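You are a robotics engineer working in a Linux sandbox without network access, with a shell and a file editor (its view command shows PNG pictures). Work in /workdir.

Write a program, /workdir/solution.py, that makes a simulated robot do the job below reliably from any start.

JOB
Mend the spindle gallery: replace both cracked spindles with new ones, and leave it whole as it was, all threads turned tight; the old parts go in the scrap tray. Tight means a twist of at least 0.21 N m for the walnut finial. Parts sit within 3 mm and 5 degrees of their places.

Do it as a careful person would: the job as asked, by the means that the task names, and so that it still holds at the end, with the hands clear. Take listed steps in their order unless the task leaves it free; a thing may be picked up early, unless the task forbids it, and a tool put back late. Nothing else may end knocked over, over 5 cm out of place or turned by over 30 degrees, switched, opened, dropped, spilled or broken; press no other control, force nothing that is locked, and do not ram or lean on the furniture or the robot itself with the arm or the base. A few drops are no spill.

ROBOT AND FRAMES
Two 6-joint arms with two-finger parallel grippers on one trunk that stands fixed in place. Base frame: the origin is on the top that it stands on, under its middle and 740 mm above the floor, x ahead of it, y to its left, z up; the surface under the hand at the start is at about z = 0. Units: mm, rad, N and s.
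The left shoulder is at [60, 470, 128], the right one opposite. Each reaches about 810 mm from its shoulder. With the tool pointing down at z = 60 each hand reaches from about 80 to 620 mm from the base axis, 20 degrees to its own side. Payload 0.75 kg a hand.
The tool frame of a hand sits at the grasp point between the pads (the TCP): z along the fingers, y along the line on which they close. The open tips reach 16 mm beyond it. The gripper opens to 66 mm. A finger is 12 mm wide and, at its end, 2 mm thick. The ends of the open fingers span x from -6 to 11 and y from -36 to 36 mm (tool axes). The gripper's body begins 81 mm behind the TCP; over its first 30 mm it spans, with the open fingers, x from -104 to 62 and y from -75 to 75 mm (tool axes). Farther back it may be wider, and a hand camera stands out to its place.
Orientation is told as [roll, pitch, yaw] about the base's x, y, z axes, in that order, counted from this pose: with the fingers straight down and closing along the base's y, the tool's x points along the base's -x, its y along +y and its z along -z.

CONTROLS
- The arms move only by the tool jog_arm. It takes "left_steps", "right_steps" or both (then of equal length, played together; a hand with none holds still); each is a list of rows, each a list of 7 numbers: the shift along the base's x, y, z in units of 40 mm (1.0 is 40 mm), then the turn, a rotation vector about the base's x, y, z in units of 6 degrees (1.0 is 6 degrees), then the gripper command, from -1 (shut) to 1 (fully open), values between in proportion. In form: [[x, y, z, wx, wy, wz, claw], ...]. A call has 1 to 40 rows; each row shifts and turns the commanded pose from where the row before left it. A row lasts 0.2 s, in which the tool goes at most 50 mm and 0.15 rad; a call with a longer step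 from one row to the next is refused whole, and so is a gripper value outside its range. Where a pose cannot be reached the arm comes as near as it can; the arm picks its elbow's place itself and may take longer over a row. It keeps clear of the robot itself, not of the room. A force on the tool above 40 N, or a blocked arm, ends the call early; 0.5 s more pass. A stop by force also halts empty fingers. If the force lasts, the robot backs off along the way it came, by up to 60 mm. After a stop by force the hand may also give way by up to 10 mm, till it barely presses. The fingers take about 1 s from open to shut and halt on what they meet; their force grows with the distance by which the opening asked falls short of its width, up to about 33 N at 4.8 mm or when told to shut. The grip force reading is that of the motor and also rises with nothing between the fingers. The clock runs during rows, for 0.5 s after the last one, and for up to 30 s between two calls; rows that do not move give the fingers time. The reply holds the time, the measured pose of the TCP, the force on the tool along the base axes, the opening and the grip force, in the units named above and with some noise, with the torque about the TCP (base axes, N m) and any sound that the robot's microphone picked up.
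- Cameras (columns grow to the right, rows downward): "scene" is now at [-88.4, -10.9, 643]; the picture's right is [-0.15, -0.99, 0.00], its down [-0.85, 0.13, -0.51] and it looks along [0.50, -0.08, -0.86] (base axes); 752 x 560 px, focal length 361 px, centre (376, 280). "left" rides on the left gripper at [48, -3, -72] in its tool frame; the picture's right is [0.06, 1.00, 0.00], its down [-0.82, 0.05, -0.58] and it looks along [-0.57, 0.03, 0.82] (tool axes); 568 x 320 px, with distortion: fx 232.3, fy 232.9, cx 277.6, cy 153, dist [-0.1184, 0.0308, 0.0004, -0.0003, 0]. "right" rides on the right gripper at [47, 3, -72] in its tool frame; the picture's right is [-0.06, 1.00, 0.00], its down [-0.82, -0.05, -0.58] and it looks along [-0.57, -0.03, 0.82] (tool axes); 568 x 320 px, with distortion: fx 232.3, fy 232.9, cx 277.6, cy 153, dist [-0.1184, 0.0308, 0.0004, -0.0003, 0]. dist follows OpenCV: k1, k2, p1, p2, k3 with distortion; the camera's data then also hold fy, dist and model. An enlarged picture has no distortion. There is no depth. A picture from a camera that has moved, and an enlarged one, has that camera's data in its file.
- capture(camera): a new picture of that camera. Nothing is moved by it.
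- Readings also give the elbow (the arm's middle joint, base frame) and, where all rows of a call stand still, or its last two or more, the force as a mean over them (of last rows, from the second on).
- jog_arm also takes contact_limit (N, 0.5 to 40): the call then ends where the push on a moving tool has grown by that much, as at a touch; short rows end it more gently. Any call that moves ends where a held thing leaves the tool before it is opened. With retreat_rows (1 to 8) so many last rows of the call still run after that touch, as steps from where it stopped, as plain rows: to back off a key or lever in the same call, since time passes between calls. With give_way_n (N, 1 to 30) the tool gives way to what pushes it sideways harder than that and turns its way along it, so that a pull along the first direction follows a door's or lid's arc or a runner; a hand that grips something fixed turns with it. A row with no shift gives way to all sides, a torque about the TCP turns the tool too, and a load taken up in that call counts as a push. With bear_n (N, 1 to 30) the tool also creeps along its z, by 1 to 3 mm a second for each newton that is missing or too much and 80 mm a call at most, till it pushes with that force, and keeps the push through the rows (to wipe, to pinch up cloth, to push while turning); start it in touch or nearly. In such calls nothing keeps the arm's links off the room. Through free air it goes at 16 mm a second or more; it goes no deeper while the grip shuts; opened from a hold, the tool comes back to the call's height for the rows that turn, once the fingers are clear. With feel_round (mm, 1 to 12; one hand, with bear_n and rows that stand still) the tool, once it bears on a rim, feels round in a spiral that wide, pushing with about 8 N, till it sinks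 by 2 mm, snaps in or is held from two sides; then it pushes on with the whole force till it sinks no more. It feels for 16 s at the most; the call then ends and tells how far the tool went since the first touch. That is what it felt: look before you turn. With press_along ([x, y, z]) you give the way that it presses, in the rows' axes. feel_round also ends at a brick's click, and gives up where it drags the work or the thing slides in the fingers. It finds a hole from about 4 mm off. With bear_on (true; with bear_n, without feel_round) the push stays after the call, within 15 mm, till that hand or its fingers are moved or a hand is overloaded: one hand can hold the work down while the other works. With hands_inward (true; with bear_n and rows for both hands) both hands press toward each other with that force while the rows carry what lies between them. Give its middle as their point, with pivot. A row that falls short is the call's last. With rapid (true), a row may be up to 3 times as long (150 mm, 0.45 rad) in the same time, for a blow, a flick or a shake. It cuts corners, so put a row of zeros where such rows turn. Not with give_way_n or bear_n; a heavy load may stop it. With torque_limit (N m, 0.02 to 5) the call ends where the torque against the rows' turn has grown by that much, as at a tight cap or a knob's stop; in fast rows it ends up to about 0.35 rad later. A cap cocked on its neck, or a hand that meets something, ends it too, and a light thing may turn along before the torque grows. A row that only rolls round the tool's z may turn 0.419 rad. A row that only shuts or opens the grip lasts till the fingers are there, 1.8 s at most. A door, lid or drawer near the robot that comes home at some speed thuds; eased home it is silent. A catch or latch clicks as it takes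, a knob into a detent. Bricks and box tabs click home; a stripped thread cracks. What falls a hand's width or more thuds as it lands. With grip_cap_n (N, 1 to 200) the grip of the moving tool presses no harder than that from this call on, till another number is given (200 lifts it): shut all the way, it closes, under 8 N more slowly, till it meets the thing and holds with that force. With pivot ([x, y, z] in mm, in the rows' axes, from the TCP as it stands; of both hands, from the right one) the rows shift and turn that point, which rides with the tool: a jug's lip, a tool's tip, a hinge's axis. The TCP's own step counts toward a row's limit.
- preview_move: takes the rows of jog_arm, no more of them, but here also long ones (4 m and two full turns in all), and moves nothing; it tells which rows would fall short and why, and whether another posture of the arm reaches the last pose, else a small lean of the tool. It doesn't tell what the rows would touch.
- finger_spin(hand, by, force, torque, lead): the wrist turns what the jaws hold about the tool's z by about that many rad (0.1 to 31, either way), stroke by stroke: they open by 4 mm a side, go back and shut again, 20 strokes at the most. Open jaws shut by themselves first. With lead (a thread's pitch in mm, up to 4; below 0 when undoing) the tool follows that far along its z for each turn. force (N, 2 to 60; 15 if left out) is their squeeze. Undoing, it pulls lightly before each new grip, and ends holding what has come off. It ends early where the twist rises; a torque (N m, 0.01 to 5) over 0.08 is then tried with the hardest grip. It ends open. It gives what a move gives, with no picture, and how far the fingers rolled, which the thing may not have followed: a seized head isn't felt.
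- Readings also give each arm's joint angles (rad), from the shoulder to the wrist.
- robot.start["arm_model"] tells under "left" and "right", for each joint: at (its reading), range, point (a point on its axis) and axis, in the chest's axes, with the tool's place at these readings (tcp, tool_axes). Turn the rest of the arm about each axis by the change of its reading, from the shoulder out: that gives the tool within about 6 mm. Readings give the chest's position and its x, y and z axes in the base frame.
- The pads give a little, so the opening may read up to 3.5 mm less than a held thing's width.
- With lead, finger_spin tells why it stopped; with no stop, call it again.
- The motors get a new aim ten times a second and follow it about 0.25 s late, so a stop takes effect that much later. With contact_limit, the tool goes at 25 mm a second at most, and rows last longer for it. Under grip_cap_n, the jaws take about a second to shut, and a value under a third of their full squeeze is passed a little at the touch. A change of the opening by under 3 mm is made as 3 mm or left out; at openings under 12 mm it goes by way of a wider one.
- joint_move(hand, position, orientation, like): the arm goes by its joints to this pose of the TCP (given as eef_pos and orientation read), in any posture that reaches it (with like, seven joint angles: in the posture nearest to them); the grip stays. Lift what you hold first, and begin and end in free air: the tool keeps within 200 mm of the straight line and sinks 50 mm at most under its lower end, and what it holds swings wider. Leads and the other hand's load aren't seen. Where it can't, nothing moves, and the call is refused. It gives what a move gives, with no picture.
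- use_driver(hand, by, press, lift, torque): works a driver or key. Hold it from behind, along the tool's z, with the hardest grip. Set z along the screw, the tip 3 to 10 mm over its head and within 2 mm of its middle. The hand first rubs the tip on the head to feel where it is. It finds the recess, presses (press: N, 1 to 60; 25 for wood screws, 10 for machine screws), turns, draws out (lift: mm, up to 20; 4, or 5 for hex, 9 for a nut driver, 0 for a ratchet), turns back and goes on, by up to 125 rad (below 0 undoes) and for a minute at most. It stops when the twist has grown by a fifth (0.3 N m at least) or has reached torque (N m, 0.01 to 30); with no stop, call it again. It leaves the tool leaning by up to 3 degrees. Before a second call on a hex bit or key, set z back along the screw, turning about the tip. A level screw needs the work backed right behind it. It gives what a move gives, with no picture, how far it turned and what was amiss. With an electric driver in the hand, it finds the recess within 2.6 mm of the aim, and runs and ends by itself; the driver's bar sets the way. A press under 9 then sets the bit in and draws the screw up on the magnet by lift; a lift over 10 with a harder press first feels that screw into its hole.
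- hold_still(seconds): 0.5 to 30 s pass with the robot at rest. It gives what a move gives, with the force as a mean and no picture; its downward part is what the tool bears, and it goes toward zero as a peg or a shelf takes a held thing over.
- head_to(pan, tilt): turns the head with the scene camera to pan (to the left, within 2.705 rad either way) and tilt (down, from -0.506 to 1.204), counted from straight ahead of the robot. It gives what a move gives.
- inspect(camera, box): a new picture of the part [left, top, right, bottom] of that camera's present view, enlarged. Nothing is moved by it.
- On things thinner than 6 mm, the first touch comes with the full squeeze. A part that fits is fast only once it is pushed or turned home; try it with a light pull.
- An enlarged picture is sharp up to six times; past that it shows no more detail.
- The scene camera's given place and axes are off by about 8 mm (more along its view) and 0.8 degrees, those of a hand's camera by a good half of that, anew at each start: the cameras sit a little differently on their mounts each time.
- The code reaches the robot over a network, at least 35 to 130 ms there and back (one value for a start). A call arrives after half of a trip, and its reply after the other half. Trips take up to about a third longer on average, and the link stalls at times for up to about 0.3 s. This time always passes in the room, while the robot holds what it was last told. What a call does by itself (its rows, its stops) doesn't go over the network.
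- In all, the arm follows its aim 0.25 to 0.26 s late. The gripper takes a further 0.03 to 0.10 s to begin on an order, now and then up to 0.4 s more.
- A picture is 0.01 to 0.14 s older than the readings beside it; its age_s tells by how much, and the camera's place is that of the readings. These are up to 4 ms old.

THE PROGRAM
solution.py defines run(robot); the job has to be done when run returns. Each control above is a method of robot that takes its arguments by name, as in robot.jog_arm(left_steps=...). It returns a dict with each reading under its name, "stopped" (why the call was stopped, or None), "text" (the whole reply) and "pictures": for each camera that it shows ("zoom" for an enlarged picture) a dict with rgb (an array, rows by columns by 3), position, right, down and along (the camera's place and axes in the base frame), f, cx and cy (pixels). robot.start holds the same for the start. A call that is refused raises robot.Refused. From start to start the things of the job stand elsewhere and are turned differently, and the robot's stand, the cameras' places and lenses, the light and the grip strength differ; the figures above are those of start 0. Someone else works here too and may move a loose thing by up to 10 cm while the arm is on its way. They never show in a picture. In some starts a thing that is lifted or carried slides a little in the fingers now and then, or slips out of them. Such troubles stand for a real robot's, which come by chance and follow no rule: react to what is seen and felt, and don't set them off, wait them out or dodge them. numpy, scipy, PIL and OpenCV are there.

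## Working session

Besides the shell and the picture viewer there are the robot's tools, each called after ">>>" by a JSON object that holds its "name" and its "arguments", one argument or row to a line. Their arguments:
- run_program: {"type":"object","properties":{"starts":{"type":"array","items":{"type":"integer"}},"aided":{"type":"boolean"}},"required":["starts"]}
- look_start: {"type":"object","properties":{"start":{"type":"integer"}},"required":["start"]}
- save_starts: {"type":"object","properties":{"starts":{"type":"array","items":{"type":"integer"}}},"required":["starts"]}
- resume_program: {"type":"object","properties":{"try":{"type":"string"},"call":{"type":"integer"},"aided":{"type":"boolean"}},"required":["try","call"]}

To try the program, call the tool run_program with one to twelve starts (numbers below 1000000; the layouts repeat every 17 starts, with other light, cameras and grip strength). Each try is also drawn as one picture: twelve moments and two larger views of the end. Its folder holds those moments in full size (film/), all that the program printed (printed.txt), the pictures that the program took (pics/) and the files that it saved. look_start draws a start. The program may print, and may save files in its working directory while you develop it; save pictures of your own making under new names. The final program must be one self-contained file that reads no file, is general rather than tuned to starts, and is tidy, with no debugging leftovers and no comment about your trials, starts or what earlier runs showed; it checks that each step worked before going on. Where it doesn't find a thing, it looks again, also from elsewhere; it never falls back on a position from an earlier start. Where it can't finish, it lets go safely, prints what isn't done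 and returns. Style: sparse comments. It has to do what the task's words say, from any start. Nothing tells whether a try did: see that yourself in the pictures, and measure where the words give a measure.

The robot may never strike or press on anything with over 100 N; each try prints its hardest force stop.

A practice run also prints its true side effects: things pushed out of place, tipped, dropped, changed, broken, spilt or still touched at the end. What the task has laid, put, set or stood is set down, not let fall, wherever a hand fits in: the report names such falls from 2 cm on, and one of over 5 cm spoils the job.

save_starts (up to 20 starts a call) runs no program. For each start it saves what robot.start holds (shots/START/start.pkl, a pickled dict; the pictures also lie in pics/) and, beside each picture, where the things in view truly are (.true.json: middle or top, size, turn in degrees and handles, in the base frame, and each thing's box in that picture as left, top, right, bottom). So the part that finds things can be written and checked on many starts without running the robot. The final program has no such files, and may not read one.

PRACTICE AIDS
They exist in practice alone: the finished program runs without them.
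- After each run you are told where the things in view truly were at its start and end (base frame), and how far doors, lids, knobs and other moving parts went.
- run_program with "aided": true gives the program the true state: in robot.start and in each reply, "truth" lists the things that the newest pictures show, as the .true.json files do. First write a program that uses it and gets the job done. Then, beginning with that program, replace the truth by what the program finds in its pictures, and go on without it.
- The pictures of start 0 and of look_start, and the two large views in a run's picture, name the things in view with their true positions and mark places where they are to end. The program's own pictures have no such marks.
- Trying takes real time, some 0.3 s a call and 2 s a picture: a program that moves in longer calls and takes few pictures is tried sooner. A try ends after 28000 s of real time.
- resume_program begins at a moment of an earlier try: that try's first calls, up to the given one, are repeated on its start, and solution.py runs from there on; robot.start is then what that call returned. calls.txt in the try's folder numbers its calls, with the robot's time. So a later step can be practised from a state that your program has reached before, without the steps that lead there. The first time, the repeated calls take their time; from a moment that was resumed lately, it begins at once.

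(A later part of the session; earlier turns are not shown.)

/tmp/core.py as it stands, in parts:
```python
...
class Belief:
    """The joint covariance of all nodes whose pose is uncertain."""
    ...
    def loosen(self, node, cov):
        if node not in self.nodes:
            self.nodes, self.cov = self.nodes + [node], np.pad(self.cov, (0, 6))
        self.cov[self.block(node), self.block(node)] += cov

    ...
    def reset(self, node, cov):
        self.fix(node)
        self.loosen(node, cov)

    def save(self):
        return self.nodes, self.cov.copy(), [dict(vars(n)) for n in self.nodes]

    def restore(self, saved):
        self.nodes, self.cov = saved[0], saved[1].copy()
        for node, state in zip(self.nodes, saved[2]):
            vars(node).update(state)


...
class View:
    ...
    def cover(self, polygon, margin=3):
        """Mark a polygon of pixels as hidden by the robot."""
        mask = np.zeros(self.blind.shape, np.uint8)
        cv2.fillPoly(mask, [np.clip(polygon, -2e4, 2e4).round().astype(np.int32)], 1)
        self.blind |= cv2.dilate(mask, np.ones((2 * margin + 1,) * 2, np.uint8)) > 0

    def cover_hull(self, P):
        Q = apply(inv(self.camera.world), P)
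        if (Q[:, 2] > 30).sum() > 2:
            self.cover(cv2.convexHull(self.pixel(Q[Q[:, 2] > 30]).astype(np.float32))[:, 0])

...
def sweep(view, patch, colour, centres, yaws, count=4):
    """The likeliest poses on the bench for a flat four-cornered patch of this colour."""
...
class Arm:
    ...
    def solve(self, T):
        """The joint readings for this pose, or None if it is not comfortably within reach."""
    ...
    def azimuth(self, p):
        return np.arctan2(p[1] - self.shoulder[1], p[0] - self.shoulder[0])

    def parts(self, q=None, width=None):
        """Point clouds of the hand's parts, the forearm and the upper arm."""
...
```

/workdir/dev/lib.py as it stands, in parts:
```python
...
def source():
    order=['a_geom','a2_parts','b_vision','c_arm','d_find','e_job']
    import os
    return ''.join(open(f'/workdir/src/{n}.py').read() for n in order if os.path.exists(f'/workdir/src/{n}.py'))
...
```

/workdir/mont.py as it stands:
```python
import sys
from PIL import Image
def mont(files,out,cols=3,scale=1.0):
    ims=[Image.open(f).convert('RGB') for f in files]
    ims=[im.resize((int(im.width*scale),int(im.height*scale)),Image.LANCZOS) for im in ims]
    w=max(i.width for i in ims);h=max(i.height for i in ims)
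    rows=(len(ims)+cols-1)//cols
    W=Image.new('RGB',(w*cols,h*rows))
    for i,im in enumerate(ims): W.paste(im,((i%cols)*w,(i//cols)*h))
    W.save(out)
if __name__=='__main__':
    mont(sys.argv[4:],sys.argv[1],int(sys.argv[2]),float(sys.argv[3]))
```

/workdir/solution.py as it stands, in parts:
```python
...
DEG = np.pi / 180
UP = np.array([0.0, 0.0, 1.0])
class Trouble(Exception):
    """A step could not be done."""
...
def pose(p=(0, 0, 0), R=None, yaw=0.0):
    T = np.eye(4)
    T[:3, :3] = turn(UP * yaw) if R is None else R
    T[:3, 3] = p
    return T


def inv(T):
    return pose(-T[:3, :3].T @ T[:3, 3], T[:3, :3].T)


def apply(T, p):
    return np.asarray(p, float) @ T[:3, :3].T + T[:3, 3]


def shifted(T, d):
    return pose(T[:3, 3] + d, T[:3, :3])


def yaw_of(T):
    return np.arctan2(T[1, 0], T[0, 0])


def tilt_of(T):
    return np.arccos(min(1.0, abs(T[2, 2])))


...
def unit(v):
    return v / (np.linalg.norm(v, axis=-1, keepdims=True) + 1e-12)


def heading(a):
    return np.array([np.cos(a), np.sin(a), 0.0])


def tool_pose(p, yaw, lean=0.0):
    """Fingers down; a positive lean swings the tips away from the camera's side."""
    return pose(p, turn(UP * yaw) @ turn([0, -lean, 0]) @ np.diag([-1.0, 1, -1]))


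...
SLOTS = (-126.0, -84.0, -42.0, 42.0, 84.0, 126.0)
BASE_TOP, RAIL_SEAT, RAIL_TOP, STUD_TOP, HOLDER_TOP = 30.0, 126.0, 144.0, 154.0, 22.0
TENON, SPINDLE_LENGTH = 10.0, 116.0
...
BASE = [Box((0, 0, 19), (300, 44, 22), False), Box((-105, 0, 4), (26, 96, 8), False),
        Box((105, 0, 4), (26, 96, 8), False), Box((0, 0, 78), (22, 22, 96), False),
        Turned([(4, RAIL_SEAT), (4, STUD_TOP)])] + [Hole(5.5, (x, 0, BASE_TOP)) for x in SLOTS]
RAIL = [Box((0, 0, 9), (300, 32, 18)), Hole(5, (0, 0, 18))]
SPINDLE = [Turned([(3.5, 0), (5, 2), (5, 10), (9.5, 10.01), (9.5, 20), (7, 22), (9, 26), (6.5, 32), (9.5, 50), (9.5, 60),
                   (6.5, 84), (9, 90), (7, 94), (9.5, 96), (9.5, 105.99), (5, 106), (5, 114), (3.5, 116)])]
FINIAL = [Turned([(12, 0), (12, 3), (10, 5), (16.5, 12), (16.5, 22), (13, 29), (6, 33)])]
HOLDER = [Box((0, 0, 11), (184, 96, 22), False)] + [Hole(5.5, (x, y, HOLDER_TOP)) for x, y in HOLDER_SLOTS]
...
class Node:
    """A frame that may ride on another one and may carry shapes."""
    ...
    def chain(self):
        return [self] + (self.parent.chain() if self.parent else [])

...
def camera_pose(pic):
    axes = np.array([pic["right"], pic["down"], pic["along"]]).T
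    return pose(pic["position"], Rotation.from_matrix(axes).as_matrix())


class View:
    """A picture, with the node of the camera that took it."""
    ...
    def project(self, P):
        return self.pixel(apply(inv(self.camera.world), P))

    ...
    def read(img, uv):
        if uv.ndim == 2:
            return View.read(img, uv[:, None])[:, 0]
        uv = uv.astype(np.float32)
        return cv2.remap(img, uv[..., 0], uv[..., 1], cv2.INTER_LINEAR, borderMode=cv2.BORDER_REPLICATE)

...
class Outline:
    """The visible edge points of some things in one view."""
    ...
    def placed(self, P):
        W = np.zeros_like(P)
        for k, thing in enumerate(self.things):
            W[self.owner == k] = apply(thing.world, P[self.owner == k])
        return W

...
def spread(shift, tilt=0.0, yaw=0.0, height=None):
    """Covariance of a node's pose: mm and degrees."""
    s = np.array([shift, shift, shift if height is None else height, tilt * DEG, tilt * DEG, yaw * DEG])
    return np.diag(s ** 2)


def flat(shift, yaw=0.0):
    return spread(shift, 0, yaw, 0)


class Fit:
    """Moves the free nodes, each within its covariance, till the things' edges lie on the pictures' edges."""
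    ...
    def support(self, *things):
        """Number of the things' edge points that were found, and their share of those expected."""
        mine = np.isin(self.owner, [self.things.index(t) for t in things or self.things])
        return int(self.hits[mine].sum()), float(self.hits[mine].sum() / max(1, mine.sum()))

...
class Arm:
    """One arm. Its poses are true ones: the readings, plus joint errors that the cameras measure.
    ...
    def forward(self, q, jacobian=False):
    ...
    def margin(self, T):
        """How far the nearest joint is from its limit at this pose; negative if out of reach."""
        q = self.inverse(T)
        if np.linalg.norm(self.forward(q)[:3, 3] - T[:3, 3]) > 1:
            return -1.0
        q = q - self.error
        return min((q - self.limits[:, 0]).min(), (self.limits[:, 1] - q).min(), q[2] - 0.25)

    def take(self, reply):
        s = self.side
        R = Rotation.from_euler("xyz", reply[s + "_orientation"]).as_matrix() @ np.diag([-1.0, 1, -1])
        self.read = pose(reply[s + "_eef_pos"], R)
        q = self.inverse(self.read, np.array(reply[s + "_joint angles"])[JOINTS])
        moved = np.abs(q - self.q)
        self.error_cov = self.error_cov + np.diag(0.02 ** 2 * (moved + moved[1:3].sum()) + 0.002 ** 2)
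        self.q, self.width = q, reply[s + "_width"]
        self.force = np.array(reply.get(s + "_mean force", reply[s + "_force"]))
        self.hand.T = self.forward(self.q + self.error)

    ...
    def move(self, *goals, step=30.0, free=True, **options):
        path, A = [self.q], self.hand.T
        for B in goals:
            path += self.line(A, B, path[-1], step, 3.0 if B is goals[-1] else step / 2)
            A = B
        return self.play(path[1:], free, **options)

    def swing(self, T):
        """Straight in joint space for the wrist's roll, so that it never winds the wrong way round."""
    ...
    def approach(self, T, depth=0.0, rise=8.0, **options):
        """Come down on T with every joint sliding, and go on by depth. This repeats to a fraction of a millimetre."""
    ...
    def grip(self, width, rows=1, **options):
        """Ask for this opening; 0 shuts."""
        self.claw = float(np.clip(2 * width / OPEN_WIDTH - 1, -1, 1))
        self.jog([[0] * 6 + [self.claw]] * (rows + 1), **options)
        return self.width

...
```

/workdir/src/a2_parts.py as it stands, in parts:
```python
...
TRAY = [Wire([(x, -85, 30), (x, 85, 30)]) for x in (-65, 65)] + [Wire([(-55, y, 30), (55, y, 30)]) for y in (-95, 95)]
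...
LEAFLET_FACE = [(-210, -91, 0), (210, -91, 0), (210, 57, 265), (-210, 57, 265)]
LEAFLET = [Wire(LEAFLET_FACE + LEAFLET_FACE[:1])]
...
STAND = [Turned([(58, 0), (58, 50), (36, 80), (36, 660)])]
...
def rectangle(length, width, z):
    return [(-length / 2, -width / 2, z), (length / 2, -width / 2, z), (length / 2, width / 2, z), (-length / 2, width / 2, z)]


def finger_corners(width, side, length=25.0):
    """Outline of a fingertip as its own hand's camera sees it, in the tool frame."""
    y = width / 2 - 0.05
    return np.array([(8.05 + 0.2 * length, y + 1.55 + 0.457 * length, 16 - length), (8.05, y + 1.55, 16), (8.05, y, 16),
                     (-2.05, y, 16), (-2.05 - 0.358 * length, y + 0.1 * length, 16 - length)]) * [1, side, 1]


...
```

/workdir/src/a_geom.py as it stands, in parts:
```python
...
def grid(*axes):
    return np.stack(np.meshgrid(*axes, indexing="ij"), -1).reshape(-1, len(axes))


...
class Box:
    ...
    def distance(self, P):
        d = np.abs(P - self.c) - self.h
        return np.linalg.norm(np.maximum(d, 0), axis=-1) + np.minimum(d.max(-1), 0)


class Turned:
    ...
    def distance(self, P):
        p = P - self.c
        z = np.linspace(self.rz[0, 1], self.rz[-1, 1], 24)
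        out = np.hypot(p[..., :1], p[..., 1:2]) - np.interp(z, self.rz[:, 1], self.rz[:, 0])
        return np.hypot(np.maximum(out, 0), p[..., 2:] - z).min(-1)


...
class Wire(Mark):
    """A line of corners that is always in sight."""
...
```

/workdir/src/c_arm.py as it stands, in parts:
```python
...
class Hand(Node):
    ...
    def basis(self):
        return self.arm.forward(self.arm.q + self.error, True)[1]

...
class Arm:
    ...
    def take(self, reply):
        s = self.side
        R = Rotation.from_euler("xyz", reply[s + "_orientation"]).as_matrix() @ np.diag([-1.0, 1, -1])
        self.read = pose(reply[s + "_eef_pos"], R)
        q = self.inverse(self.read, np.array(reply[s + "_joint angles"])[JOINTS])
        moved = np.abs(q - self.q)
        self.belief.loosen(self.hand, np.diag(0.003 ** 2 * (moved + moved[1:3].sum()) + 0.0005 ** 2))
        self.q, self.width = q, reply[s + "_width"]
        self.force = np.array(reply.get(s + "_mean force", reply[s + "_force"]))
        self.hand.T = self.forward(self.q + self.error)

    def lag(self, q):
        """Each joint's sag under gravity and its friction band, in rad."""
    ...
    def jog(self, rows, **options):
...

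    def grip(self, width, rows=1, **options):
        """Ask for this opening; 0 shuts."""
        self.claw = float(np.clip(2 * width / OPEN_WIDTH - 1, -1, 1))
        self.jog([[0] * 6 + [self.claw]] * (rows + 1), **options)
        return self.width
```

```bash
cd /workdir; cat > src/d_find.py <<'E'


# ---------------------------------------------------------------- the bench

class Bench:
    """What stands where, kept up to date by the cameras; and the arms' ways between those things."""

    def __init__(self, robot):
        self.robot, self.belief = robot, Belief()
        self.arms = self.left, self.right = [Arm(robot, side, self.belief) for side in ("left", "right")]
        self.head = Node("head")
        self.eye = Node("scene camera", parent=self.head)
        self.belief.loosen(self.eye, spread(9, 0.9, 0.9))
        self.stand = Node("stand", shapes=STAND)
        self.base = Node("gallery", shapes=BASE)
        self.rail = Node("handrail", pose(UP * RAIL_SEAT), RAIL, self.base)
        self.finial = Node("finial", pose(UP * RAIL_TOP), FINIAL, self.base)
        self.spindles = {x: Node("spindle", pose((x, 0, BASE_TOP - TENON)), SPINDLE, self.base) for x in SLOTS}
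        self.holder, self.tray = Node("holder", shapes=HOLDER), Node("scrap tray", shapes=TRAY)
        self.leaflet = Node("leaflet", shapes=LEAFLET)
        self.parts = [self.rail, self.finial, *self.spindles.values()]
        self.placed = [self.stand]

    def group(self, thing):
        """The thing with all that rides on it."""
        return [thing] + [p for p in self.parts if thing in p.chain()[1:]]

    def things(self):
        known = self.placed + [arm.hand for arm in self.arms]
        return self.placed + [p for p in self.parts if p.chain()[-1] in known and p not in self.placed]

    def held(self, arm):
        return [p for p in self.parts if p.parent is arm.hand]

    # ------------------------------------------------------------ seeing

    def view(self, arm=None, around=None, pic=None):
        """A picture from this hand's camera, or else the scene camera; enlarged around some points."""
        name, camera = (arm.side, arm.camera) if arm else ("scene", self.eye)
        if around is not None:
            whole = arm.whole if arm else self.whole
            uv = whole.project(around)
            low, high = np.clip(uv.min(0), 0, whole.size), np.clip(uv.max(0), 0, whole.size)
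            half = whole.size / 2 * np.clip(((high - low) / whole.size).max(), 1 / 6, 1)
            middle = np.clip((low + high) / 2, half, whole.size - half)
            box = [int(v) for v in np.r_[middle - half, middle + half].round()]
            pic = self.robot.inspect(camera=name, box=box)["pictures"]["zoom"]
            nominal = arm.read @ arm.lens if arm else self.head.T
            camera = Node("zoom", inv(nominal) @ camera_pose(pic), parent=camera)
        elif pic is None:
            pic = self.robot.capture(camera=name)["pictures"][name]
        view = View(pic, camera)
        if around is None and not arm:
            self.head.T, self.whole = camera_pose(pic), view
        for other in self.arms:
            if other is not arm:
                for P in other.parts():
                    view.cover_hull(P)
        for side in (1, -1) if arm else ():
            near, far = (view.project(apply(arm.hand.T, finger_corners(arm.width, side, n))) for n in (38, 60))
            out = unit(view.project(apply(arm.hand.T, [0, 60 * side, -10])) - view.project(apply(arm.hand.T, [0, 0, -10])))
            down = unit(far[4] - near[3])
            view.cover(np.vstack([near[0] + 3000 * out + 600 * down, near[:4], far[4], far[4] + 3000 * down]))
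        return view

    def fit(self, views, things, least=0.6, coarse=True):
        """Fit the things to the views; undo it, and give None, unless that share of their edges is found."""
        saved = self.belief.save()
        fit = Fit(self.belief, views, things, self.things(), coarse)
        count, share = fit.support()
        if count >= 20 and share >= least:
            return fit
        self.belief.restore(saved)
        return None

    def find_fingers(self, arm, pic):
        """Measure where the hand's camera sits, from the fingertips in its picture."""
        arm.whole = View(pic, arm.camera)
        tips = Node("fingers", None, [Wire(finger_corners(arm.width, side)) for side in (1, -1)], arm.hand)
        return self.fit([arm.whole], [tips], 0.8)

    def search(self, thing, view, patch, colour, centres, yaws, least=0.6):
        """Find a thing that stands on the bench anywhere among these places."""
        start, old = self.belief.save(), thing.T
        best, best_score = None, 0.0
        for T in sweep(view, patch, colour, centres, yaws):
            thing.T = T
            self.belief.reset(thing, flat(60, 40))
            self.belief.reset(thing, flat(12, 4))
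            fit = self.fit([view], self.group(thing), least)
            score = fit.support()[1] if fit else 0.0
            if score > best_score:
                best, best_score = self.belief.save(), score
            self.belief.restore(start)
            if score > 0.85:
                break
        thing.T = old
        if best:
            self.belief.restore(best)
            self.placed = [t for t in self.placed if t is not thing] + [thing]
        return best is not None

    # ------------------------------------------------------------ moving

    def clearance(self, arm, q, width=None, ignore=()):
        """Least distance of the arm, and of what it holds, from everything else."""
        held = self.held(arm)
        T = arm.forward(q + arm.error)
        P = np.vstack(arm.parts(q, width) + [apply(T @ p.T, surface(p)) for p in held])
        gap = P[:, 2].min()
        for thing in self.things():
            if thing not in held and thing not in ignore:
                near = P if thing is self.stand else P[np.linalg.norm(P - thing.at, axis=1) < radius(thing) + min(gap, 60)]
                gap = min(gap, thing.distance(near).min(initial=np.inf))
        return min(gap, 60.0)

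    def route_gap(self, arm, route):
        """By how much a route through these joint readings keeps the wanted distance, or fails to."""
        path = np.vstack([np.linspace(a, b, int((np.abs(b - a) / [0.03, 0.03, 0.04, 0.08, 0.08, 0.12]).max()) + 2)
                          for a, b in zip(route, route[1:])])
        far = [np.abs(path - q) @ [400, 400, 300, 100, 150, 50] for q in (route[0], route[-1])]
        ends = [self.clearance(arm, q) for q in (route[0], route[-1])]
        wanted = np.minimum(30, np.minimum(*(e - 2 + 0.15 * d for e, d in zip(ends, far))))
        worst = np.inf
        for i in np.random.default_rng(0).permutation(len(path)):
            worst = min(worst, self.clearance(arm, path[i]) - wanted[i])
            if worst < -15:
                break
        return worst

    def travel(self, arm, T):
        """Take the hand to a pose in free air, over whatever is in the way."""
        goal = arm.solve(T)
        if goal is None:
            raise Trouble(f"the {arm.side} hand cannot reach {T[:3, 3].round()}")
        rng = np.random.default_rng(0)
        best, best_gap = None, -np.inf
        for n in range(60):
            route = [arm.q, goal]
            if n:
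                rise = 0.12 * n if n < 4 else rng.uniform(0.05, 0.6)
                vias = [q + [0, -rise, 0.45 * rise, 0, 0, 0] + (n >= 4) * rng.normal(0, 0.12, 6) for q in route]
                vias[0][5], vias[1][5] = arm.q[5], goal[5]
                if min(arm.margin(q) for q in vias) < min(0, arm.margin(arm.q)):
                    continue
                route = [arm.q, *vias, goal]
            gap = self.route_gap(arm, route)
            if gap > best_gap:
                best, best_gap = route, gap
            if gap >= 0:
                break
        if best_gap < -15:
            raise Trouble(f"the {arm.side} hand has no free way to {T[:3, 3].round()}")
        stopped = arm.swing(*best[1:])
        if stopped:
            raise Trouble(f"the {arm.side} arm was stopped on its way: {stopped}")

    def park(self, arm):
        side = np.sign(arm.shoulder[1])
        T = tool_pose([320, 430 * side, 300], -0.2 * side)
        if np.linalg.norm(arm.hand.at - T[:3, 3]) > 30:
            self.travel(arm, T)


def surface(thing):
    """Points on a part that a hand carries."""
    shape = thing.shapes[0]
    if isinstance(shape, Box):
        return shape.c + shape.h * grid(np.linspace(-1, 1, 21), (-1, 1), (-1, 1))
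    return np.array([r * heading(a) + z * UP for r, z in shape.rz for a in np.arange(6) * np.pi / 3])


def radius(thing):
    """A sphere of this size about the thing's origin holds it."""
    return {"spindle": 120, "finial": 40, "leaflet": 360}.get(thing.name, 180)
E
cat > dev/hooks.py <<'E'


# ---- development hooks
import pickle, time
np.set_printoptions(precision=2, suppress=True, linewidth=220)
_N=[0]; _T0=time.process_time()
def _draw(view,things,blockers):
    im=view.rgb.copy(); im[view.blind]=im[view.blind]*0.7+np.array([0,0,60]); sc=1.5 if im.shape[1]<700 else 1.14
    im=cv2.resize(im,None,fx=sc,fy=sc,interpolation=cv2.INTER_CUBIC)
    o=Outline(view,things,blockers,5); uv=view.project(o.placed(o.P)); r,c=o.search(uv,1.0)
    for p,a,b in zip(uv,r,c):
        cv2.circle(im,tuple((((p+.5)*sc-.5)*16).round().astype(int)),12,(0,255,0) if abs(a)<1.2 and b>.25 else (255,0,255),-1,cv2.LINE_AA,4)
    return im
_init=Fit.__init__
def _fit(self,belief,views,things,blockers=(),coarse=True):
    _init(self,belief,views,things,blockers,coarse); _N[0]+=1
    names=sorted({t.name for t in things})
    print('  fit',_N[0],[v.camera.chain()[v.camera.name=='zoom'].name[:5]+'z'*(v.camera.name=='zoom') for v in views],' '.join('%s %d/%.2f'%(n[:7],*self.support(*[t for t in things if t.name==n])) for n in names),'z %.1f'%self.surprise)
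    for k,v in enumerate(views):
        im=_draw(v,things,blockers); cv2.putText(im,'%d'%_N[0],(5,22),0,.8,(255,255,0),2); cv2.imwrite('fit%03d_%d.jpg'%(_N[0],k),im[...,::-1])
Fit.__init__=_fit
def _short(r,side):
    return '%s F%s M%s w%.1f g%.0f t%.0f'%(np.array(r[side+'_eef_pos']),np.array(r[side+'_force']),np.array(r[side+'_torque']),r[side+'_width'],r[side+'_finger_force'],r['t'])
class Spy:
    def __init__(self,robot): self._r=robot; self.start=robot.start; self.Refused=robot.Refused; self.n=0; self.truth=robot.start.get('truth')
    def __getattr__(self,name):
        f=getattr(self._r,name)
        def g(**k):
            r=f(**k); self.n+=1
            if r.get('truth'): self.truth=r['truth']
            opts={a:b for a,b in k.items() if not a.endswith('steps')}
            if name not in('capture','inspect') and (opts or r['stopped'] or 'sound' in r['text'] or 'heard' in r['text']):
                side=k.get('hand') or ('left' if 'left_steps' in k else 'right')
                print(' #%d'%self.n,name,opts,_short(r,side),'|',r['stopped'],'|',[l for l in r['text'].split('\n') if not l.startswith(('left_','right_','t:','chest','head pan'))])
            return r
        return g
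def truth(robot,*names):
    for t in robot.truth or []:
        if 'centre' in t and any(n in t['name'] for n in names): print('    TRUE',t['name'],t['centre'],t['yaw'],t['tilt'])
def show(n):
    T=n.world; print('    est ',n.name,T[:3,3],'yaw %.1f tilt %.1f'%(yaw_of(T)/DEG,tilt_of(T)/DEG))
E
cat > dev/mk.py <<'E'
import sys
sys.path.insert(0,'/workdir/dev')
from lib import source
open('/workdir/solution.py','w').write(source()+''.join(open(f).read() for f in sys.argv[1:]))
E
cat > dev/x4.py <<'E'

def survey(b):
    robot=b.robot
    for a in b.arms: b.find_fingers(a,robot.start['pictures'][a.side])
    for a in b.arms: b.park(a)
    v=b.view()
    C=grid(np.arange(80,560,5.),np.arange(-450,450,5.),[0.]); Y=np.arange(-180,0,4)*DEG
    b.search(b.base,v,rectangle(300,32,144),'wood',C,Y)
    b.search(b.holder,v,rectangle(184,96,22),'wood',C,Y+np.pi/2)
    b.search(b.tray,v,rectangle(130,190,30),'red',C,Y)
    b.search(b.leaflet,v,LEAFLET_FACE,'pale',grid(np.arange(380,760,8.),np.arange(-250,250,8.),[0.]),np.arange(-135,-45,3)*DEG)
    z=b.view(around=apply(b.base.world,grid((-160,160),(-50,50),(0,180))))
    b.fit([z],b.group(b.base))
    for n in (b.base,b.holder,b.tray,b.leaflet): show(n)
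    truth(robot,'base','holder','tray','leaflet')

def run(robot):
    robot=Spy(robot); b=Bench(robot); survey(b)
    a=min(b.arms,key=lambda a:np.linalg.norm(a.shoulder-b.finial.at))
    yaw=a.azimuth(b.finial.at)
    b.travel(a,tool_pose(b.finial.at+UP*75,yaw))
    b.belief.loosen(b.base,flat(2,1)); b.fit([b.view(a)],b.group(b.base)); show(b.base); print(a.error/DEG)
    T=tool_pose(b.finial.at+UP*22,yaw)
    a.grip(55); a.move(shifted(T,UP*10)); a.approach(T)
    b.belief.loosen(b.base,flat(1,.5)); b.fit([b.view(a)],b.group(b.base)); print('finial in hand',apply(inv(a.hand.T),b.finial.at),tilt_of(a.hand.T)/DEG)
    for i in range(3):
        r=robot.finger_spin(hand=a.side,by=-12,force=20,torque=0.6,lead=-2.0); a.take(r); print(r['text'])
        b.view(a); b.view(around=apply(b.base.world,grid((-160,160),(-50,50),(0,180)))); truth(robot,'base','finial')
        if a.width<35: break
E
python3 dev/mk.py dev/hooks.py dev/x4.py
```

```text
(no output)
```

>>> {"name": "run_program", "arguments": {
  "starts": [0],
  "aided": true
}}

```text
start 0: the program ran to its end; ended at 91 s after 13 calls; force stops 0; side effects: gallery finial is still touched; picture: runs/011_start0/film.png
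truly, at the start (base frame, mm): oak rail base middle [258.0, -34.0, 77.0], turned -51.0 degrees; oak spindle middle [178.0, 64.0, 78.0], turned -51.0 degrees; oak spindle middle [205.0, 232.0, 70.0], turned -90.0 degrees; oak spindle middle [231.0, -1.0, 78.0], turned -51.0 degrees; oak spindle middle [205.0, 182.0, 70.0], turned -90.0 degrees; oak spindle middle [311.0, -99.0, 78.0], turned -51.0 degrees; oak spindle middle [337.0, -131.0, 78.0], turned -51.0 degrees; oak handrail middle [258.0, -34.0, 135.0], turned -51.0 degrees; walnut finial middle [258.0, -34.0, 161.0], turned -51.0 degrees; cracked spindle middle [205.0, 31.0, 78.0], turned -51.0 degrees; cracked spindle middle [284.0, -66.0, 78.0], turned -51.0 degrees; scrap tray top [319.0, -339.0, 4.0], turned -102.0 degrees; spindle holder middle [274.0, 207.0, 11.0], turned -90.0 degrees; leaflet middle [571.0, 58.0, 133.0], turned -106.0 degrees; scrap tray middle [319.0, -339.0, 15.0], turned -102.0 degrees
truly, at the end (base frame, mm): oak rail base middle [258.0, -35.0, 77.0], turned -51.0 degrees; oak spindle middle [179.0, 62.0, 78.0], turned -51.0 degrees; oak spindle middle [205.0, 232.0, 70.0], turned -90.0 degrees; oak spindle middle [232.0, -3.0, 78.0], turned -51.0 degrees; oak spindle middle [205.0, 182.0, 70.0], turned -90.0 degrees; oak spindle middle [311.0, -101.0, 78.0], turned -51.0 degrees; oak spindle middle [338.0, -133.0, 78.0], turned -51.0 degrees; oak handrail middle [258.0, -35.0, 135.0], turned -51.0 degrees; walnut finial middle [258.0, -35.0, 161.0], turned 157.0 degrees; cracked spindle middle [205.0, 30.0, 78.0], turned -51.0 degrees; cracked spindle middle [284.0, -68.0, 78.0], turned -51.0 degrees; scrap tray top [319.0, -339.0, 4.0], turned -102.0 degrees; spindle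 holder middle [274.0, 207.0, 11.0], turned -90.0 degrees; walnut brace middle [333.0, 575.0, 18.0], turned -90.0 degrees; walnut brace middle [295.0, 575.0, 18.0], turned -90.0 degrees; walnut brace middle [371.0, 575.0, 18.0], turned -90.0 degrees
/0.00 gallery 9/0.69 handrai 7/1.00 spindle 0/0.00 z 0.4
  fit 4 ['scene'] finial 0/0.00 gallery 9/0.45 handrai 10/0.59 spindle 13/0.93 z 0.3
  fit 5 ['scene'] finial 0/0.00 gallery 0/0.00 handrai 0/0.00 spindle 0/0.00 z 0.0
  fit 6 ['scene'] finial 0/0.00 gallery 27/0.87 handrai 42/0.98 spindle 69/0.87 z 4.2
  fit 7 ['scene'] holder 35/0.88 z 0.4
  fit 8 ['scene'] scrap t 76/0.77 z 0.9
  fit 9 ['scene'] scrap t 77/0.78 z 4.0
  fit 10 ['scene'] scrap t 29/0.29 z 3.1
  fit 11 ['scene'] scrap t 16/0.16 z 0.8
  fit 12 ['scene'] leaflet 56/0.98 z 0.3
  fit 13 ['scenez'] finial 0/0.00 gallery 85/0.94 handrai 136/1.00 spindle 180/0.95 z 1.3
    est  gallery [256.33 -42.6    0.  ] yaw -49.9 tilt 0.0
    est  holder [268.61 197.9   -0.  ] yaw 0.9 tilt 0.0
    est  scrap tray [ 321.62 -345.92   -0.  ] yaw -99.8 tilt 0.0
    est  leaflet [564.66  54.64   0.  ] yaw -104.6 tilt 0.0
    TRUE oak rail base [258.0, -34.0, 77.0] -51.0 0
    TRUE scrap tray [319.0, -339.0, 15.0] -102.0 0
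  fit 14 ['right'] finial 64/0.97 gallery 63/0.70 handrai 144/0.94 spindle 86/0.73 z 1.6
    est  gallery [255.66 -38.78  -0.  ] yaw -50.3 tilt 0.0
[-0.4  -0.39  0.69 -0.88  1.9  -1.1 ]
  fit 15 ['right'] finial 95/0.97 gallery 57/0.53 handrai 135/0.93 spindle 119/0.79 z 0.6
finial in hand [ 0.31 -0.1  22.51] 0.3112696809729568
 #11 finger_spin {'hand': 'right', 'by': -12, 'force': 20, 'torque': 0.6, 'lead': -2.0} [253.1 -30.2 171.2] F[4.1 8.2 6.1] M[-0.3   0.16 -0.03] w32.1 g17 t91 | the arm has no room for the strokes | ['fingers rolled: -3.665', 'strokes: 6', 'stopped: the arm has no room for the strokes']
t: 90.7
left_eef_pos: [320.5, 427.6, 298.1]
left_orientation: [0.013, 0.009, -0.204]
left_force: [-0.4, 0.0, -0.6]
left_torque: [-0.03, -0.03, -0.03]
left_width: 66.0
left_finger_force: 0.1
left_joint angles: [0.171, -0.286, 0.0, 1.637, -0.014, 1.798, -0.037]
left_elbow: [32.9, 474.7, 433.2]
right_eef_pos: [253.1, -30.2, 171.2]
right_orientation: [-0.028, 0.019, -2.531]
right_force: [4.1, 8.2, 6.1]
right_torque: [-0.3, 0.16, -0.03]
right_width: 32.1
right_finger_force: 17.4
right_joint angles: [1.152, 0.41, 0.0, 1.189, 0.014, 1.511, -2.602]
right_elbow: [130.9, -310.9, 378.9]
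chest position: [-0.1, -0.1, 127.9]
chest axes: [[1.0, 0.0, 0.0], [0.0, 1.0, 0.0], [0.0, 0.0, 1.0]]
head pan, tilt: [-0.15, 1.04]
fingers rolled: -3.665
strokes: 6
stopped: the arm has no room for the strokes
    TRUE oak rail base [258.0, -35.0, 77.0] -51.0 0
    TRUE walnut finial [258.0, -35.0, 161.0] 157.0 0
```

```bash
cd /workdir; cat runs/011_start0/calls.txt | cut -c1-250; cd runs/011_start0; python3 ../../mont.py /tmp/a.png 2 1 fit006_0.jpg fit013_0.jpg fit014_0.jpg fit015_0.jpg
```

```text
1 8.1 s jog_arm
2 16.0 s jog_arm
3 16.1 s capture
4 18.4 s inspect
5 27.0 s jog_arm
6 27.0 s capture
7 28.8 s jog_arm
8 30.8 s jog_arm
9 34.4 s jog_arm
10 34.4 s capture
11 90.7 s finger_spin
12 90.7 s capture
13 90.8 s inspect
```

View /tmp/a.png

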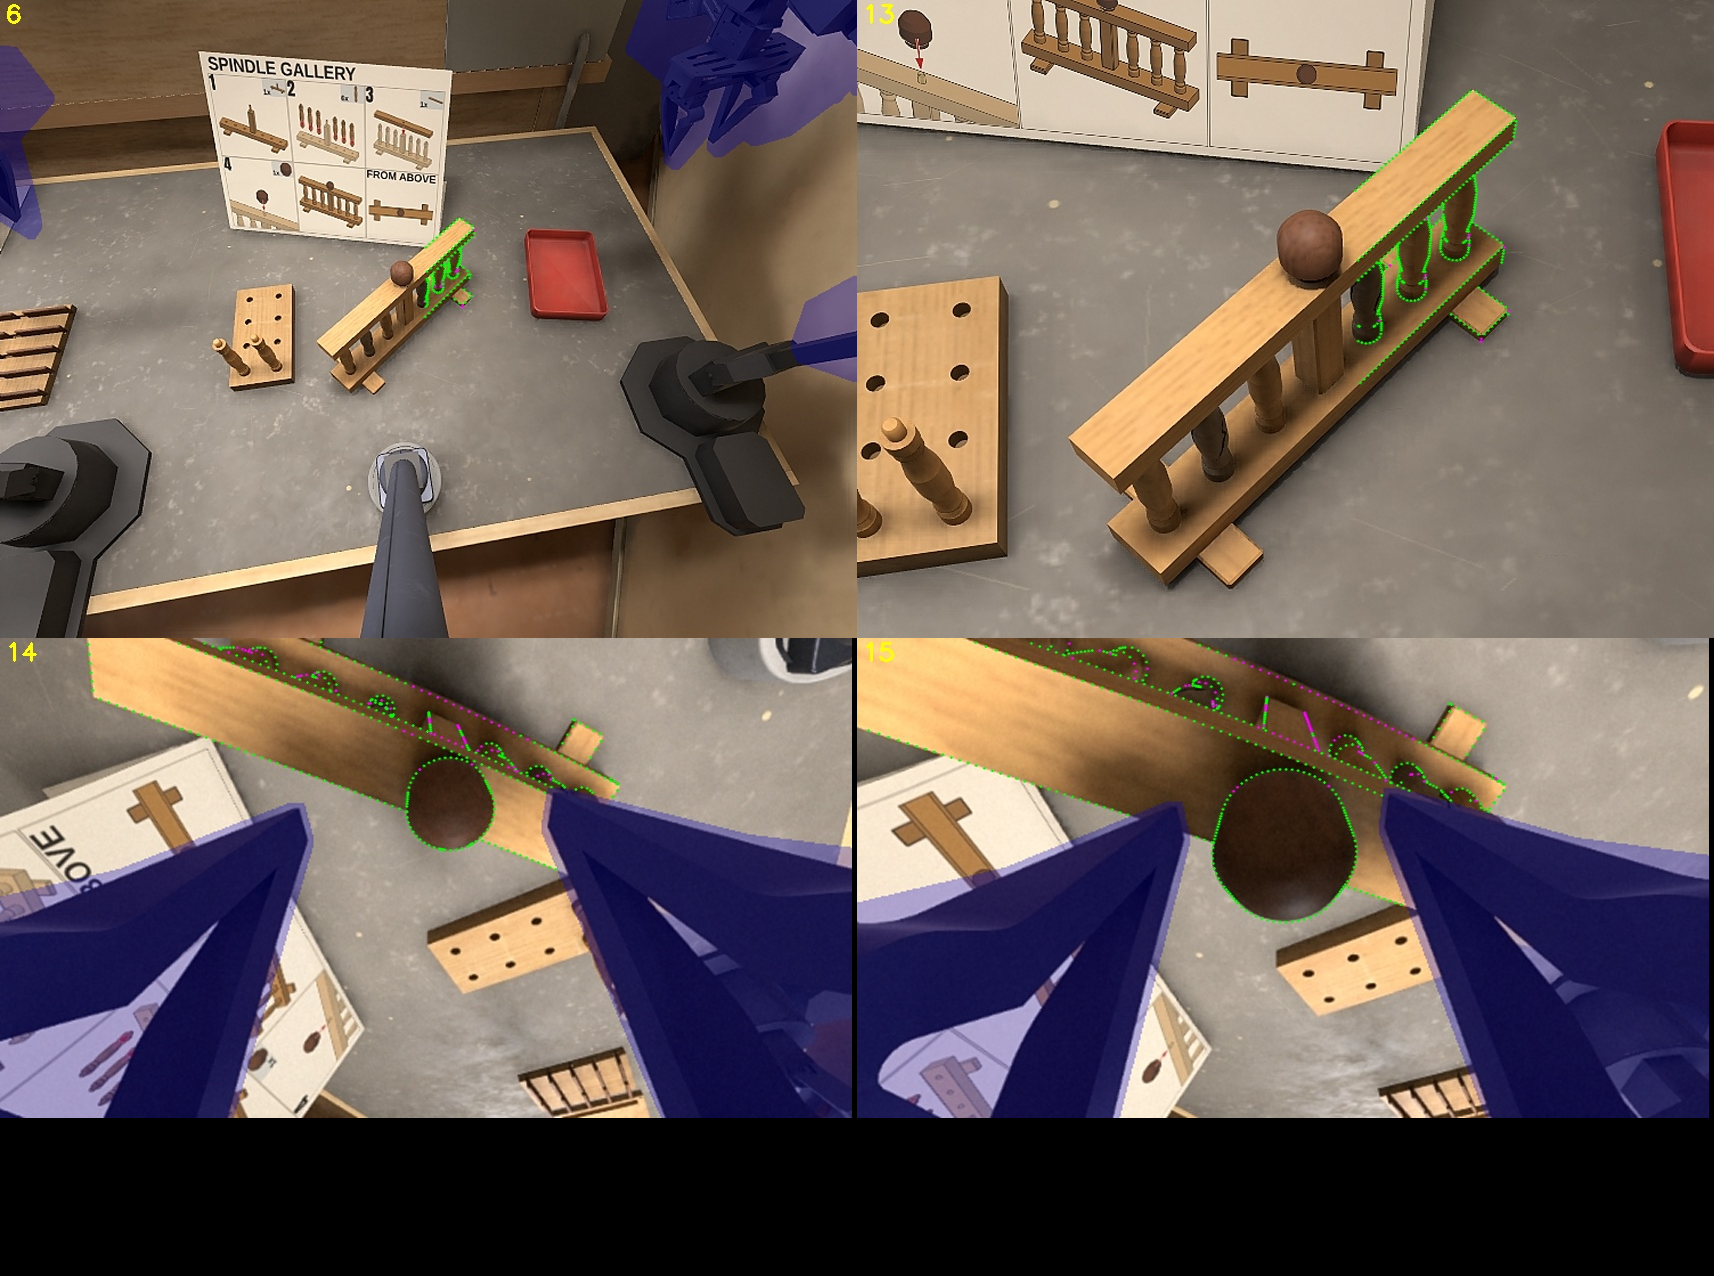

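```bash
cd /workdir; python3 - <<'E'
s=open('src/d_find.py').read()
s=s.replace("fit = Fit(self.belief, views, things, self.things(), coarse)","fit = Fit(self.belief, views, things, [t for t in self.things() if t is not self.stand], coarse)")
s=s.replace("            self.belief.reset(thing, flat(60, 40))\n","")
open('src/d_find.py','w').write(s)
E
cat >> dev/hooks.py <<'E'
import io
class _P(pickle.Pickler):
    def persistent_id(self,o):
        if isinstance(o,Spy): return ('robot',)
        if isinstance(o,type) and globals().get(o.__name__) is o and o.__module__==Spy.__module__: return ('class',o.__name__)
def checkpoint(b,name):
    for v in [b.whole]+[a.whole for a in b.arms]: v._relief={}
    with open('ck_%s.pkl'%name,'wb') as f: _P(f).dump((b,b.robot.n,_N[0]))
    print('CHECKPOINT',name,'call',b.robot.n)
def resume(robot,path):
    class U(pickle.Unpickler):
        def persistent_load(self,p): return robot if p[0]=='robot' else globals()[p[1]]
    b,robot.n,_N[0]=U(open('/workdir/runs/'+path,'rb')).load(); return b
E
python3 - <<'E'
s=open('/workdir/dev/x4.py').read()
a=s.index("    for i in range(3):")
s=s[:a]+'''    checkpoint(b,'finial')
    for by,lead in ((-0.5,None),(-1.5,None),(-1.5,-1.5),(1.0,1.5)):
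        r=robot.finger_spin(hand=a.side,by=by,force=20,torque=0.6,**({'lead':lead} if lead else {})); a.take(r); print(a.q,a.hand.at)
        b.view(a); truth(robot,'base','finial')
'''
open('/workdir/dev/x4.py','w').write(s)
E
python3 dev/mk.py dev/hooks.py dev/x4.py
```

```text
(no output)
```

>>> {"name": "run_program", "arguments": {
  "starts": [0],
  "aided": true
}}

```text
start 0: the program ran to its end; ended at 110 s after 18 calls; force stops 0; side effects: none; picture: runs/012_start0/film.png
truly, at the start (base frame, mm): oak rail base middle [258.0, -34.0, 77.0], turned -51.0 degrees; oak spindle middle [178.0, 64.0, 78.0], turned -51.0 degrees; oak spindle middle [205.0, 232.0, 70.0], turned -90.0 degrees; oak spindle middle [231.0, -1.0, 78.0], turned -51.0 degrees; oak spindle middle [205.0, 182.0, 70.0], turned -90.0 degrees; oak spindle middle [311.0, -99.0, 78.0], turned -51.0 degrees; oak spindle middle [337.0, -131.0, 78.0], turned -51.0 degrees; oak handrail middle [258.0, -34.0, 135.0], turned -51.0 degrees; walnut finial middle [258.0, -34.0, 161.0], turned -51.0 degrees; cracked spindle middle [205.0, 31.0, 78.0], turned -51.0 degrees; cracked spindle middle [284.0, -66.0, 78.0], turned -51.0 degrees; scrap tray top [319.0, -339.0, 4.0], turned -102.0 degrees; spindle holder middle [274.0, 207.0, 11.0], turned -90.0 degrees; leaflet middle [571.0, 58.0, 133.0], turned -106.0 degrees; scrap tray middle [319.0, -339.0, 15.0], turned -102.0 degrees
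truly, at the end (base frame, mm): oak rail base middle [252.0, -32.0, 77.0], turned -86.0 degrees; oak spindle middle [242.0, 94.0, 78.0], turned -85.0 degrees; oak spindle middle [205.0, 232.0, 70.0], turned -90.0 degrees; oak spindle middle [248.0, 10.0, 78.0], turned -85.0 degrees; oak spindle middle [205.0, 182.0, 70.0], turned -90.0 degrees; oak spindle middle [258.0, -115.0, 78.0], turned -85.0 degrees; oak spindle middle [261.0, -157.0, 78.0], turned -85.0 degrees; oak handrail middle [252.0, -32.0, 135.0], turned -86.0 degrees; walnut finial middle [252.0, -32.0, 161.0], turned 58.0 degrees; cracked spindle middle [245.0, 52.0, 78.0], turned -85.0 degrees; cracked spindle middle [255.0, -73.0, 78.0], turned -86.0 degrees; scrap tray top [319.0, -339.0, 4.0], turned -102.0 degrees; spindle holder middle [274.0, 207.0, 11.0], turned -90.0 degrees; walnut brace middle [333.0, 575.0, 18.0], turned -90.0 degrees; walnut brace middle [295.0, 575.0, 18.0], turned -90.0 degrees; walnut brace middle [371.0, 575.0, 18.0], turned -90.0 degrees
it 6 ['scene'] scrap t 76/0.77 z 4.1
  fit 7 ['scene'] scrap t 30/0.30 z 3.4
  fit 8 ['scene'] scrap t 26/0.26 z 3.6
  fit 9 ['scene'] leaflet 230/0.96 z 1.2
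  fit 10 ['scenez'] finial 81/0.99 gallery 209/0.75 handrai 331/0.99 spindle 443/0.96 z 1.1
    est  gallery [264.67 -23.58  -0.  ] yaw -49.8 tilt 0.0
    est  holder [275.86 217.16   0.  ] yaw 1.3 tilt 0.0
    est  scrap tray [ 331.12 -326.8     0.  ] yaw -99.8 tilt 0.0
    est  leaflet [573.83  74.96   0.  ] yaw -104.3 tilt 0.0
    TRUE oak rail base [258.0, -34.0, 77.0] -51.0 0
    TRUE scrap tray [319.0, -339.0, 15.0] -102.0 0
  fit 11 ['right'] finial 60/0.97 gallery 60/0.88 handrai 150/0.89 spindle 7/0.78 z 2.8
    est  gallery [257.85 -33.62  -0.  ] yaw -50.3 tilt 0.0
[-0.34  0.6  -0.91 -0.89  2.07 -1.07]
  fit 12 ['right'] finial 97/0.97 gallery 58/0.52 handrai 132/0.92 spindle 128/0.84 z 0.4
finial in hand [ 0.18 -0.9  19.57] 0.31431628882754703
CHECKPOINT finial call 10
 #11 finger_spin {'hand': 'right', 'by': -0.5, 'force': 20, 'torque': 0.6} [252.8 -27.  162. ] F[-2.1 -4.  -0.1] M[ 0.09 -0.09 -0.02] w48.9 g0 t41 | None | ['fingers rolled: -0.506', 'strokes: 1']
[ 1.15  0.42  1.2   0.01  1.49 -0.47] [256.64 -33.   161.47]
    TRUE oak rail base [257.0, -33.0, 77.0] -51.0 0
    TRUE walnut finial [257.0, -33.0, 161.0] -23.0 0
 #13 finger_spin {'hand': 'right', 'by': -1.5, 'force': 20, 'torque': 0.6} [252.2 -26.9 160.9] F[0.7 1.  4.8] M[-0.26  0.08 -0.04] w48.9 g0 t49 | None | ['fingers rolled: -1.501', 'strokes: 2']
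[ 1.16  0.42  1.2   0.01  1.49 -1.97] [256.04 -32.9  160.37]
    TRUE oak rail base [257.0, -33.0, 77.0] -51.0 0
    TRUE walnut finial [257.0, -33.0, 161.0] 63.0 0
 #15 finger_spin {'hand': 'right', 'by': -1.5, 'force': 20, 'torque': 0.6, 'lead': -1.5} [251.8 -25.6 163. ] F[3.9 3.6 4.1] M[-0.1   0.24  0.03] w31.5 g17 t104 | the arm has no room for the strokes | ['fingers rolled: -0.942', 'strokes: 4', 'stopped: the arm has no room for the strokes']
[ 1.16  0.42  1.2  -0.    1.49 -3.06] [255.7  -31.59 162.48]
    TRUE oak rail base [256.0, -33.0, 77.0] -51.0 0
    TRUE walnut finial [256.0, -33.0, 161.0] 115.0 0
 #17 finger_spin {'hand': 'right', 'by': 1.0, 'force': 20, 'torque': 0.6, 'lead': 1.5} [247.8 -25.1 164.2] F[-0.3 -2.1 -2.3] M[-0.1   0.1   0.03] w48.6 g0 t110 | None | ['fingers rolled: 0.995', 'strokes: 1']
[ 1.17  0.42  1.19  0.    1.5  -2.06] [251.73 -31.07 163.72]
    TRUE oak rail base [252.0, -32.0, 77.0] -86.0 0
    TRUE walnut finial [252.0, -32.0, 161.0] 58.0 0
```

```bash
cd /workdir; python3 - <<'E'
s=open('src/c_arm.py').read()
s=s.replace('''    def grip(self''','''    def roll(self, angle, advance=0.0, step=0.14, **options):
        """Turn about the tool's z and advance along it."""
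        n = int(np.ceil(abs(angle) / step))
        z = self.command[:3, 2]
        self.command = self.command @ pose(UP * advance, yaw=angle)
        self.way[5] = np.sign(angle) * np.sign(self.hand.basis()[3:, 5] @ z)
        rows = [[*(z * advance / n / 40), *(z * angle / n / (6 * DEG)), self.claw]] * n
        return self.jog(rows + [[0] * 6 + [self.claw]] * 2, **options)

    def grip(self''')
s=s.replace('''        self.hand.T = self.forward(self.q + self.error)

''','''        self.torque = np.array(reply[s + "_torque"])
        self.hand.T = self.forward(self.q + self.error)

''')
open('src/c_arm.py','w').write(s)
E
cat > dev/x5.py <<'E'

def run(robot):
    robot=Spy(robot); b=resume(robot,'012_start0/ck_finial.pkl'); a=b.right
    for k in range(7):
        a.grip(46); a.roll(a.q[5]*0+(2.7-a.q[5]))
        b.belief.loosen(b.base,flat(1,.5)); b.belief.loosen(b.finial,spread(0,0,0,2)); b.fit([b.view(a)],b.group(b.base)); print('finial in hand',apply(inv(a.hand.T),b.finial.at),b.finial.T[2,3],a.q)
        T=pose(b.finial.at+UP*23,a.hand.T[:3,:3]); a.approach(T); print(a.hand.at-T[:3,3])
        a.grip(0)
        for s in ((.15,.15,.3,.6,2,2.2) if k==0 else (2.7,2.7)):
            a.roll(-s); print('   ',a.hand.at,a.width,a.force,a.torque)
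        b.belief.loosen(b.base,flat(2,2)); b.belief.loosen(b.finial,spread(0,0,0,2)); b.fit([b.view(a)],b.group(b.base)); print('finial in hand',apply(inv(a.hand.T),b.finial.at),b.finial.T[2,3],a.q)
        truth(robot,'base','finial')
        checkpoint(b,'k%d'%k)
E
python3 dev/mk.py dev/hooks.py dev/x5.py
```

```text
(no output)
```

>>> {"name": "resume_program", "arguments": {
  "try": "012_start0",
  "call": 10,
  "aided": true
}}

```text
start 0: the program ran to its end; ended at 219 s after 66 calls; force stops 0; side effects: gallery finial is still touched; picture: runs/013_start0/film.png
truly, at the start (base frame, mm): oak rail base middle [258.0, -34.0, 77.0], turned -51.0 degrees; oak spindle middle [178.0, 64.0, 78.0], turned -51.0 degrees; oak spindle middle [205.0, 232.0, 70.0], turned -90.0 degrees; oak spindle middle [231.0, -1.0, 78.0], turned -51.0 degrees; oak spindle middle [205.0, 182.0, 70.0], turned -90.0 degrees; oak spindle middle [311.0, -99.0, 78.0], turned -51.0 degrees; oak spindle middle [337.0, -131.0, 78.0], turned -51.0 degrees; oak handrail middle [258.0, -34.0, 135.0], turned -51.0 degrees; walnut finial middle [258.0, -34.0, 161.0], turned -51.0 degrees; cracked spindle middle [205.0, 31.0, 78.0], turned -51.0 degrees; cracked spindle middle [284.0, -66.0, 78.0], turned -51.0 degrees; scrap tray top [319.0, -339.0, 4.0], turned -102.0 degrees; spindle holder middle [274.0, 207.0, 11.0], turned -90.0 degrees; leaflet middle [571.0, 58.0, 133.0], turned -106.0 degrees; scrap tray middle [319.0, -339.0, 15.0], turned -102.0 degrees
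truly, at the end (base frame, mm): oak rail base middle [255.0, -34.0, 77.0], turned -70.0 degrees; oak spindle middle [212.0, 84.0, 78.0], turned -70.0 degrees; oak spindle middle [205.0, 232.0, 70.0], turned -90.0 degrees; oak spindle middle [241.0, 5.0, 78.0], turned -70.0 degrees; oak spindle middle [205.0, 182.0, 70.0], turned -90.0 degrees; oak spindle middle [284.0, -113.0, 78.0], turned -70.0 degrees; oak spindle middle [298.0, -152.0, 78.0], turned -70.0 degrees; oak handrail middle [255.0, -34.0, 135.0], turned -70.0 degrees; walnut finial middle [255.0, -34.0, 168.0], turned -78.0 degrees; cracked spindle middle [226.0, 45.0, 78.0], turned -70.0 degrees; cracked spindle middle [270.0, -74.0, 78.0], turned -70.0 degrees; scrap tray top [319.0, -339.0, 4.0], turned -102.0 degrees; spindle holder middle [274.0, 207.0, 11.0], turned -90.0 degrees; walnut brace middle [333.0, 575.0, 18.0], turned -90.0 degrees; walnut brace middle [295.0, 575.0, 18.0], turned -90.0 degrees; walnut brace middle [371.0, 575.0, 18.0], turned -90.0 degrees
 0.6
finial in hand [ 0.27 -0.22 16.21] 146.77222693339485 [1.15 0.41 1.21 0.02 1.48 2.69]
[-0.66 -0.31  1.38]
    [255.58 -34.06 170.71] 31.8 [ 3.86  6.67 12.63] [-0.35  0.23 -0.06]
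    [255.25 -34.96 170.91] 31.8 [-0.84 -4.03  5.64] [-0.08 -0.06 -0.05]
  fit 20 ['right'] finial 53/0.93 gallery 64/0.59 handrai 186/0.87 spindle 149/0.87 z 0.6
finial in hand [ 0.    0.09 23.25] 147.3496716261973 [ 1.15  0.4   1.2   0.03  1.49 -2.7 ]
    TRUE oak rail base [256.0, -33.0, 77.0] -71.0 0
    TRUE walnut finial [256.0, -33.0, 165.0] 75.0 0
CHECKPOINT k3 call 49
  fit 21 ['right'] finial 89/0.94 gallery 30/1.00 handrai 143/0.95 spindle 0/0.00 z 0.5
finial in hand [-0.41  2.37 18.66] 147.32476398773423 [1.15 0.41 1.2  0.03 1.49 2.7 ]
[ 0.08  0.45 -0.81]
    [255.61 -34.8  168.5 ] 30.9 [ 4.53  9.59 13.3 ] [-0.46  0.09 -0.07]
    [255.49 -35.01 168.68] 30.9 [-2.86 -7.69  0.18] [ 0.15 -0.23 -0.08]
  fit 22 ['right'] finial 52/0.98 gallery 57/0.51 handrai 187/0.88 spindle 150/0.82 z 0.7
finial in hand [-0.34  0.11 20.16] 148.5892284437528 [ 1.15  0.41  1.19  0.03  1.5  -2.7 ]
    TRUE oak rail base [257.0, -33.0, 77.0] -71.0 0
    TRUE walnut finial [257.0, -33.0, 166.0] 25.0 0
CHECKPOINT k4 call 58
  fit 23 ['right'] finial 93/0.93 gallery 40/1.00 handrai 145/0.97 spindle 0/0.00 z 0.6
finial in hand [-0.61  1.54 18.23] 148.48605086746176 [1.15 0.42 1.19 0.03 1.5  2.69]
[-0.7  -0.2   1.34]
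    [255.77 -34.63 170.98] 31.8 [ 4.35  7.98 12.47] [-0.29 -0.01 -0.05]
    [254.94 -35.73 170.98] 31.8 [-2.32 -4.18  1.48] [ 0.12 -0.15 -0.06]
  fit 24 ['right'] finial 56/0.98 gallery 61/0.56 handrai 184/0.86 spindle 146/0.82 z 0.6
finial in hand [ 0.13  0.26 21.3 ] 149.6071770547588 [ 1.14  0.41  1.19  0.04  1.5  -2.71]
    TRUE oak rail base [257.0, -34.0, 77.0] -71.0 0
    TRUE walnut finial [257.0, -34.0, 167.0] -27.0 0
CHECKPOINT k5 call 67
  fit 25 ['right'] finial 97/0.97 gallery 38/0.95 handrai 144/0.97 spindle 0/0.00 z 0.8
finial in hand [-0.21  1.91 17.87] 149.42940222528117 [1.15 0.42 1.19 0.04 1.51 2.7 ]
[ 0.05 -0.85 -2.53]
    [254.19 -35.01 168.95] 31.8 [-2.81 -4.36  1.06] [ 0.29 -0.15 -0.05]
    [253.69 -36.11 168.79] 31.8 [ 2.19  6.57 12.42] [-0.5  -0.02  0.  ]
  fit 26 ['right'] finial 54/1.00 gallery 49/0.45 handrai 206/0.90 spindle 156/0.82 z 1.2
finial in hand [ 0.59  0.07 18.1 ] 150.71999592288955 [ 1.15  0.42  1.17  0.04  1.53 -2.7 ]
    TRUE oak rail base [255.0, -34.0, 77.0] -70.0 0
    TRUE walnut finial [255.0, -34.0, 168.0] -78.0 0
CHECKPOINT k6 call 76
```

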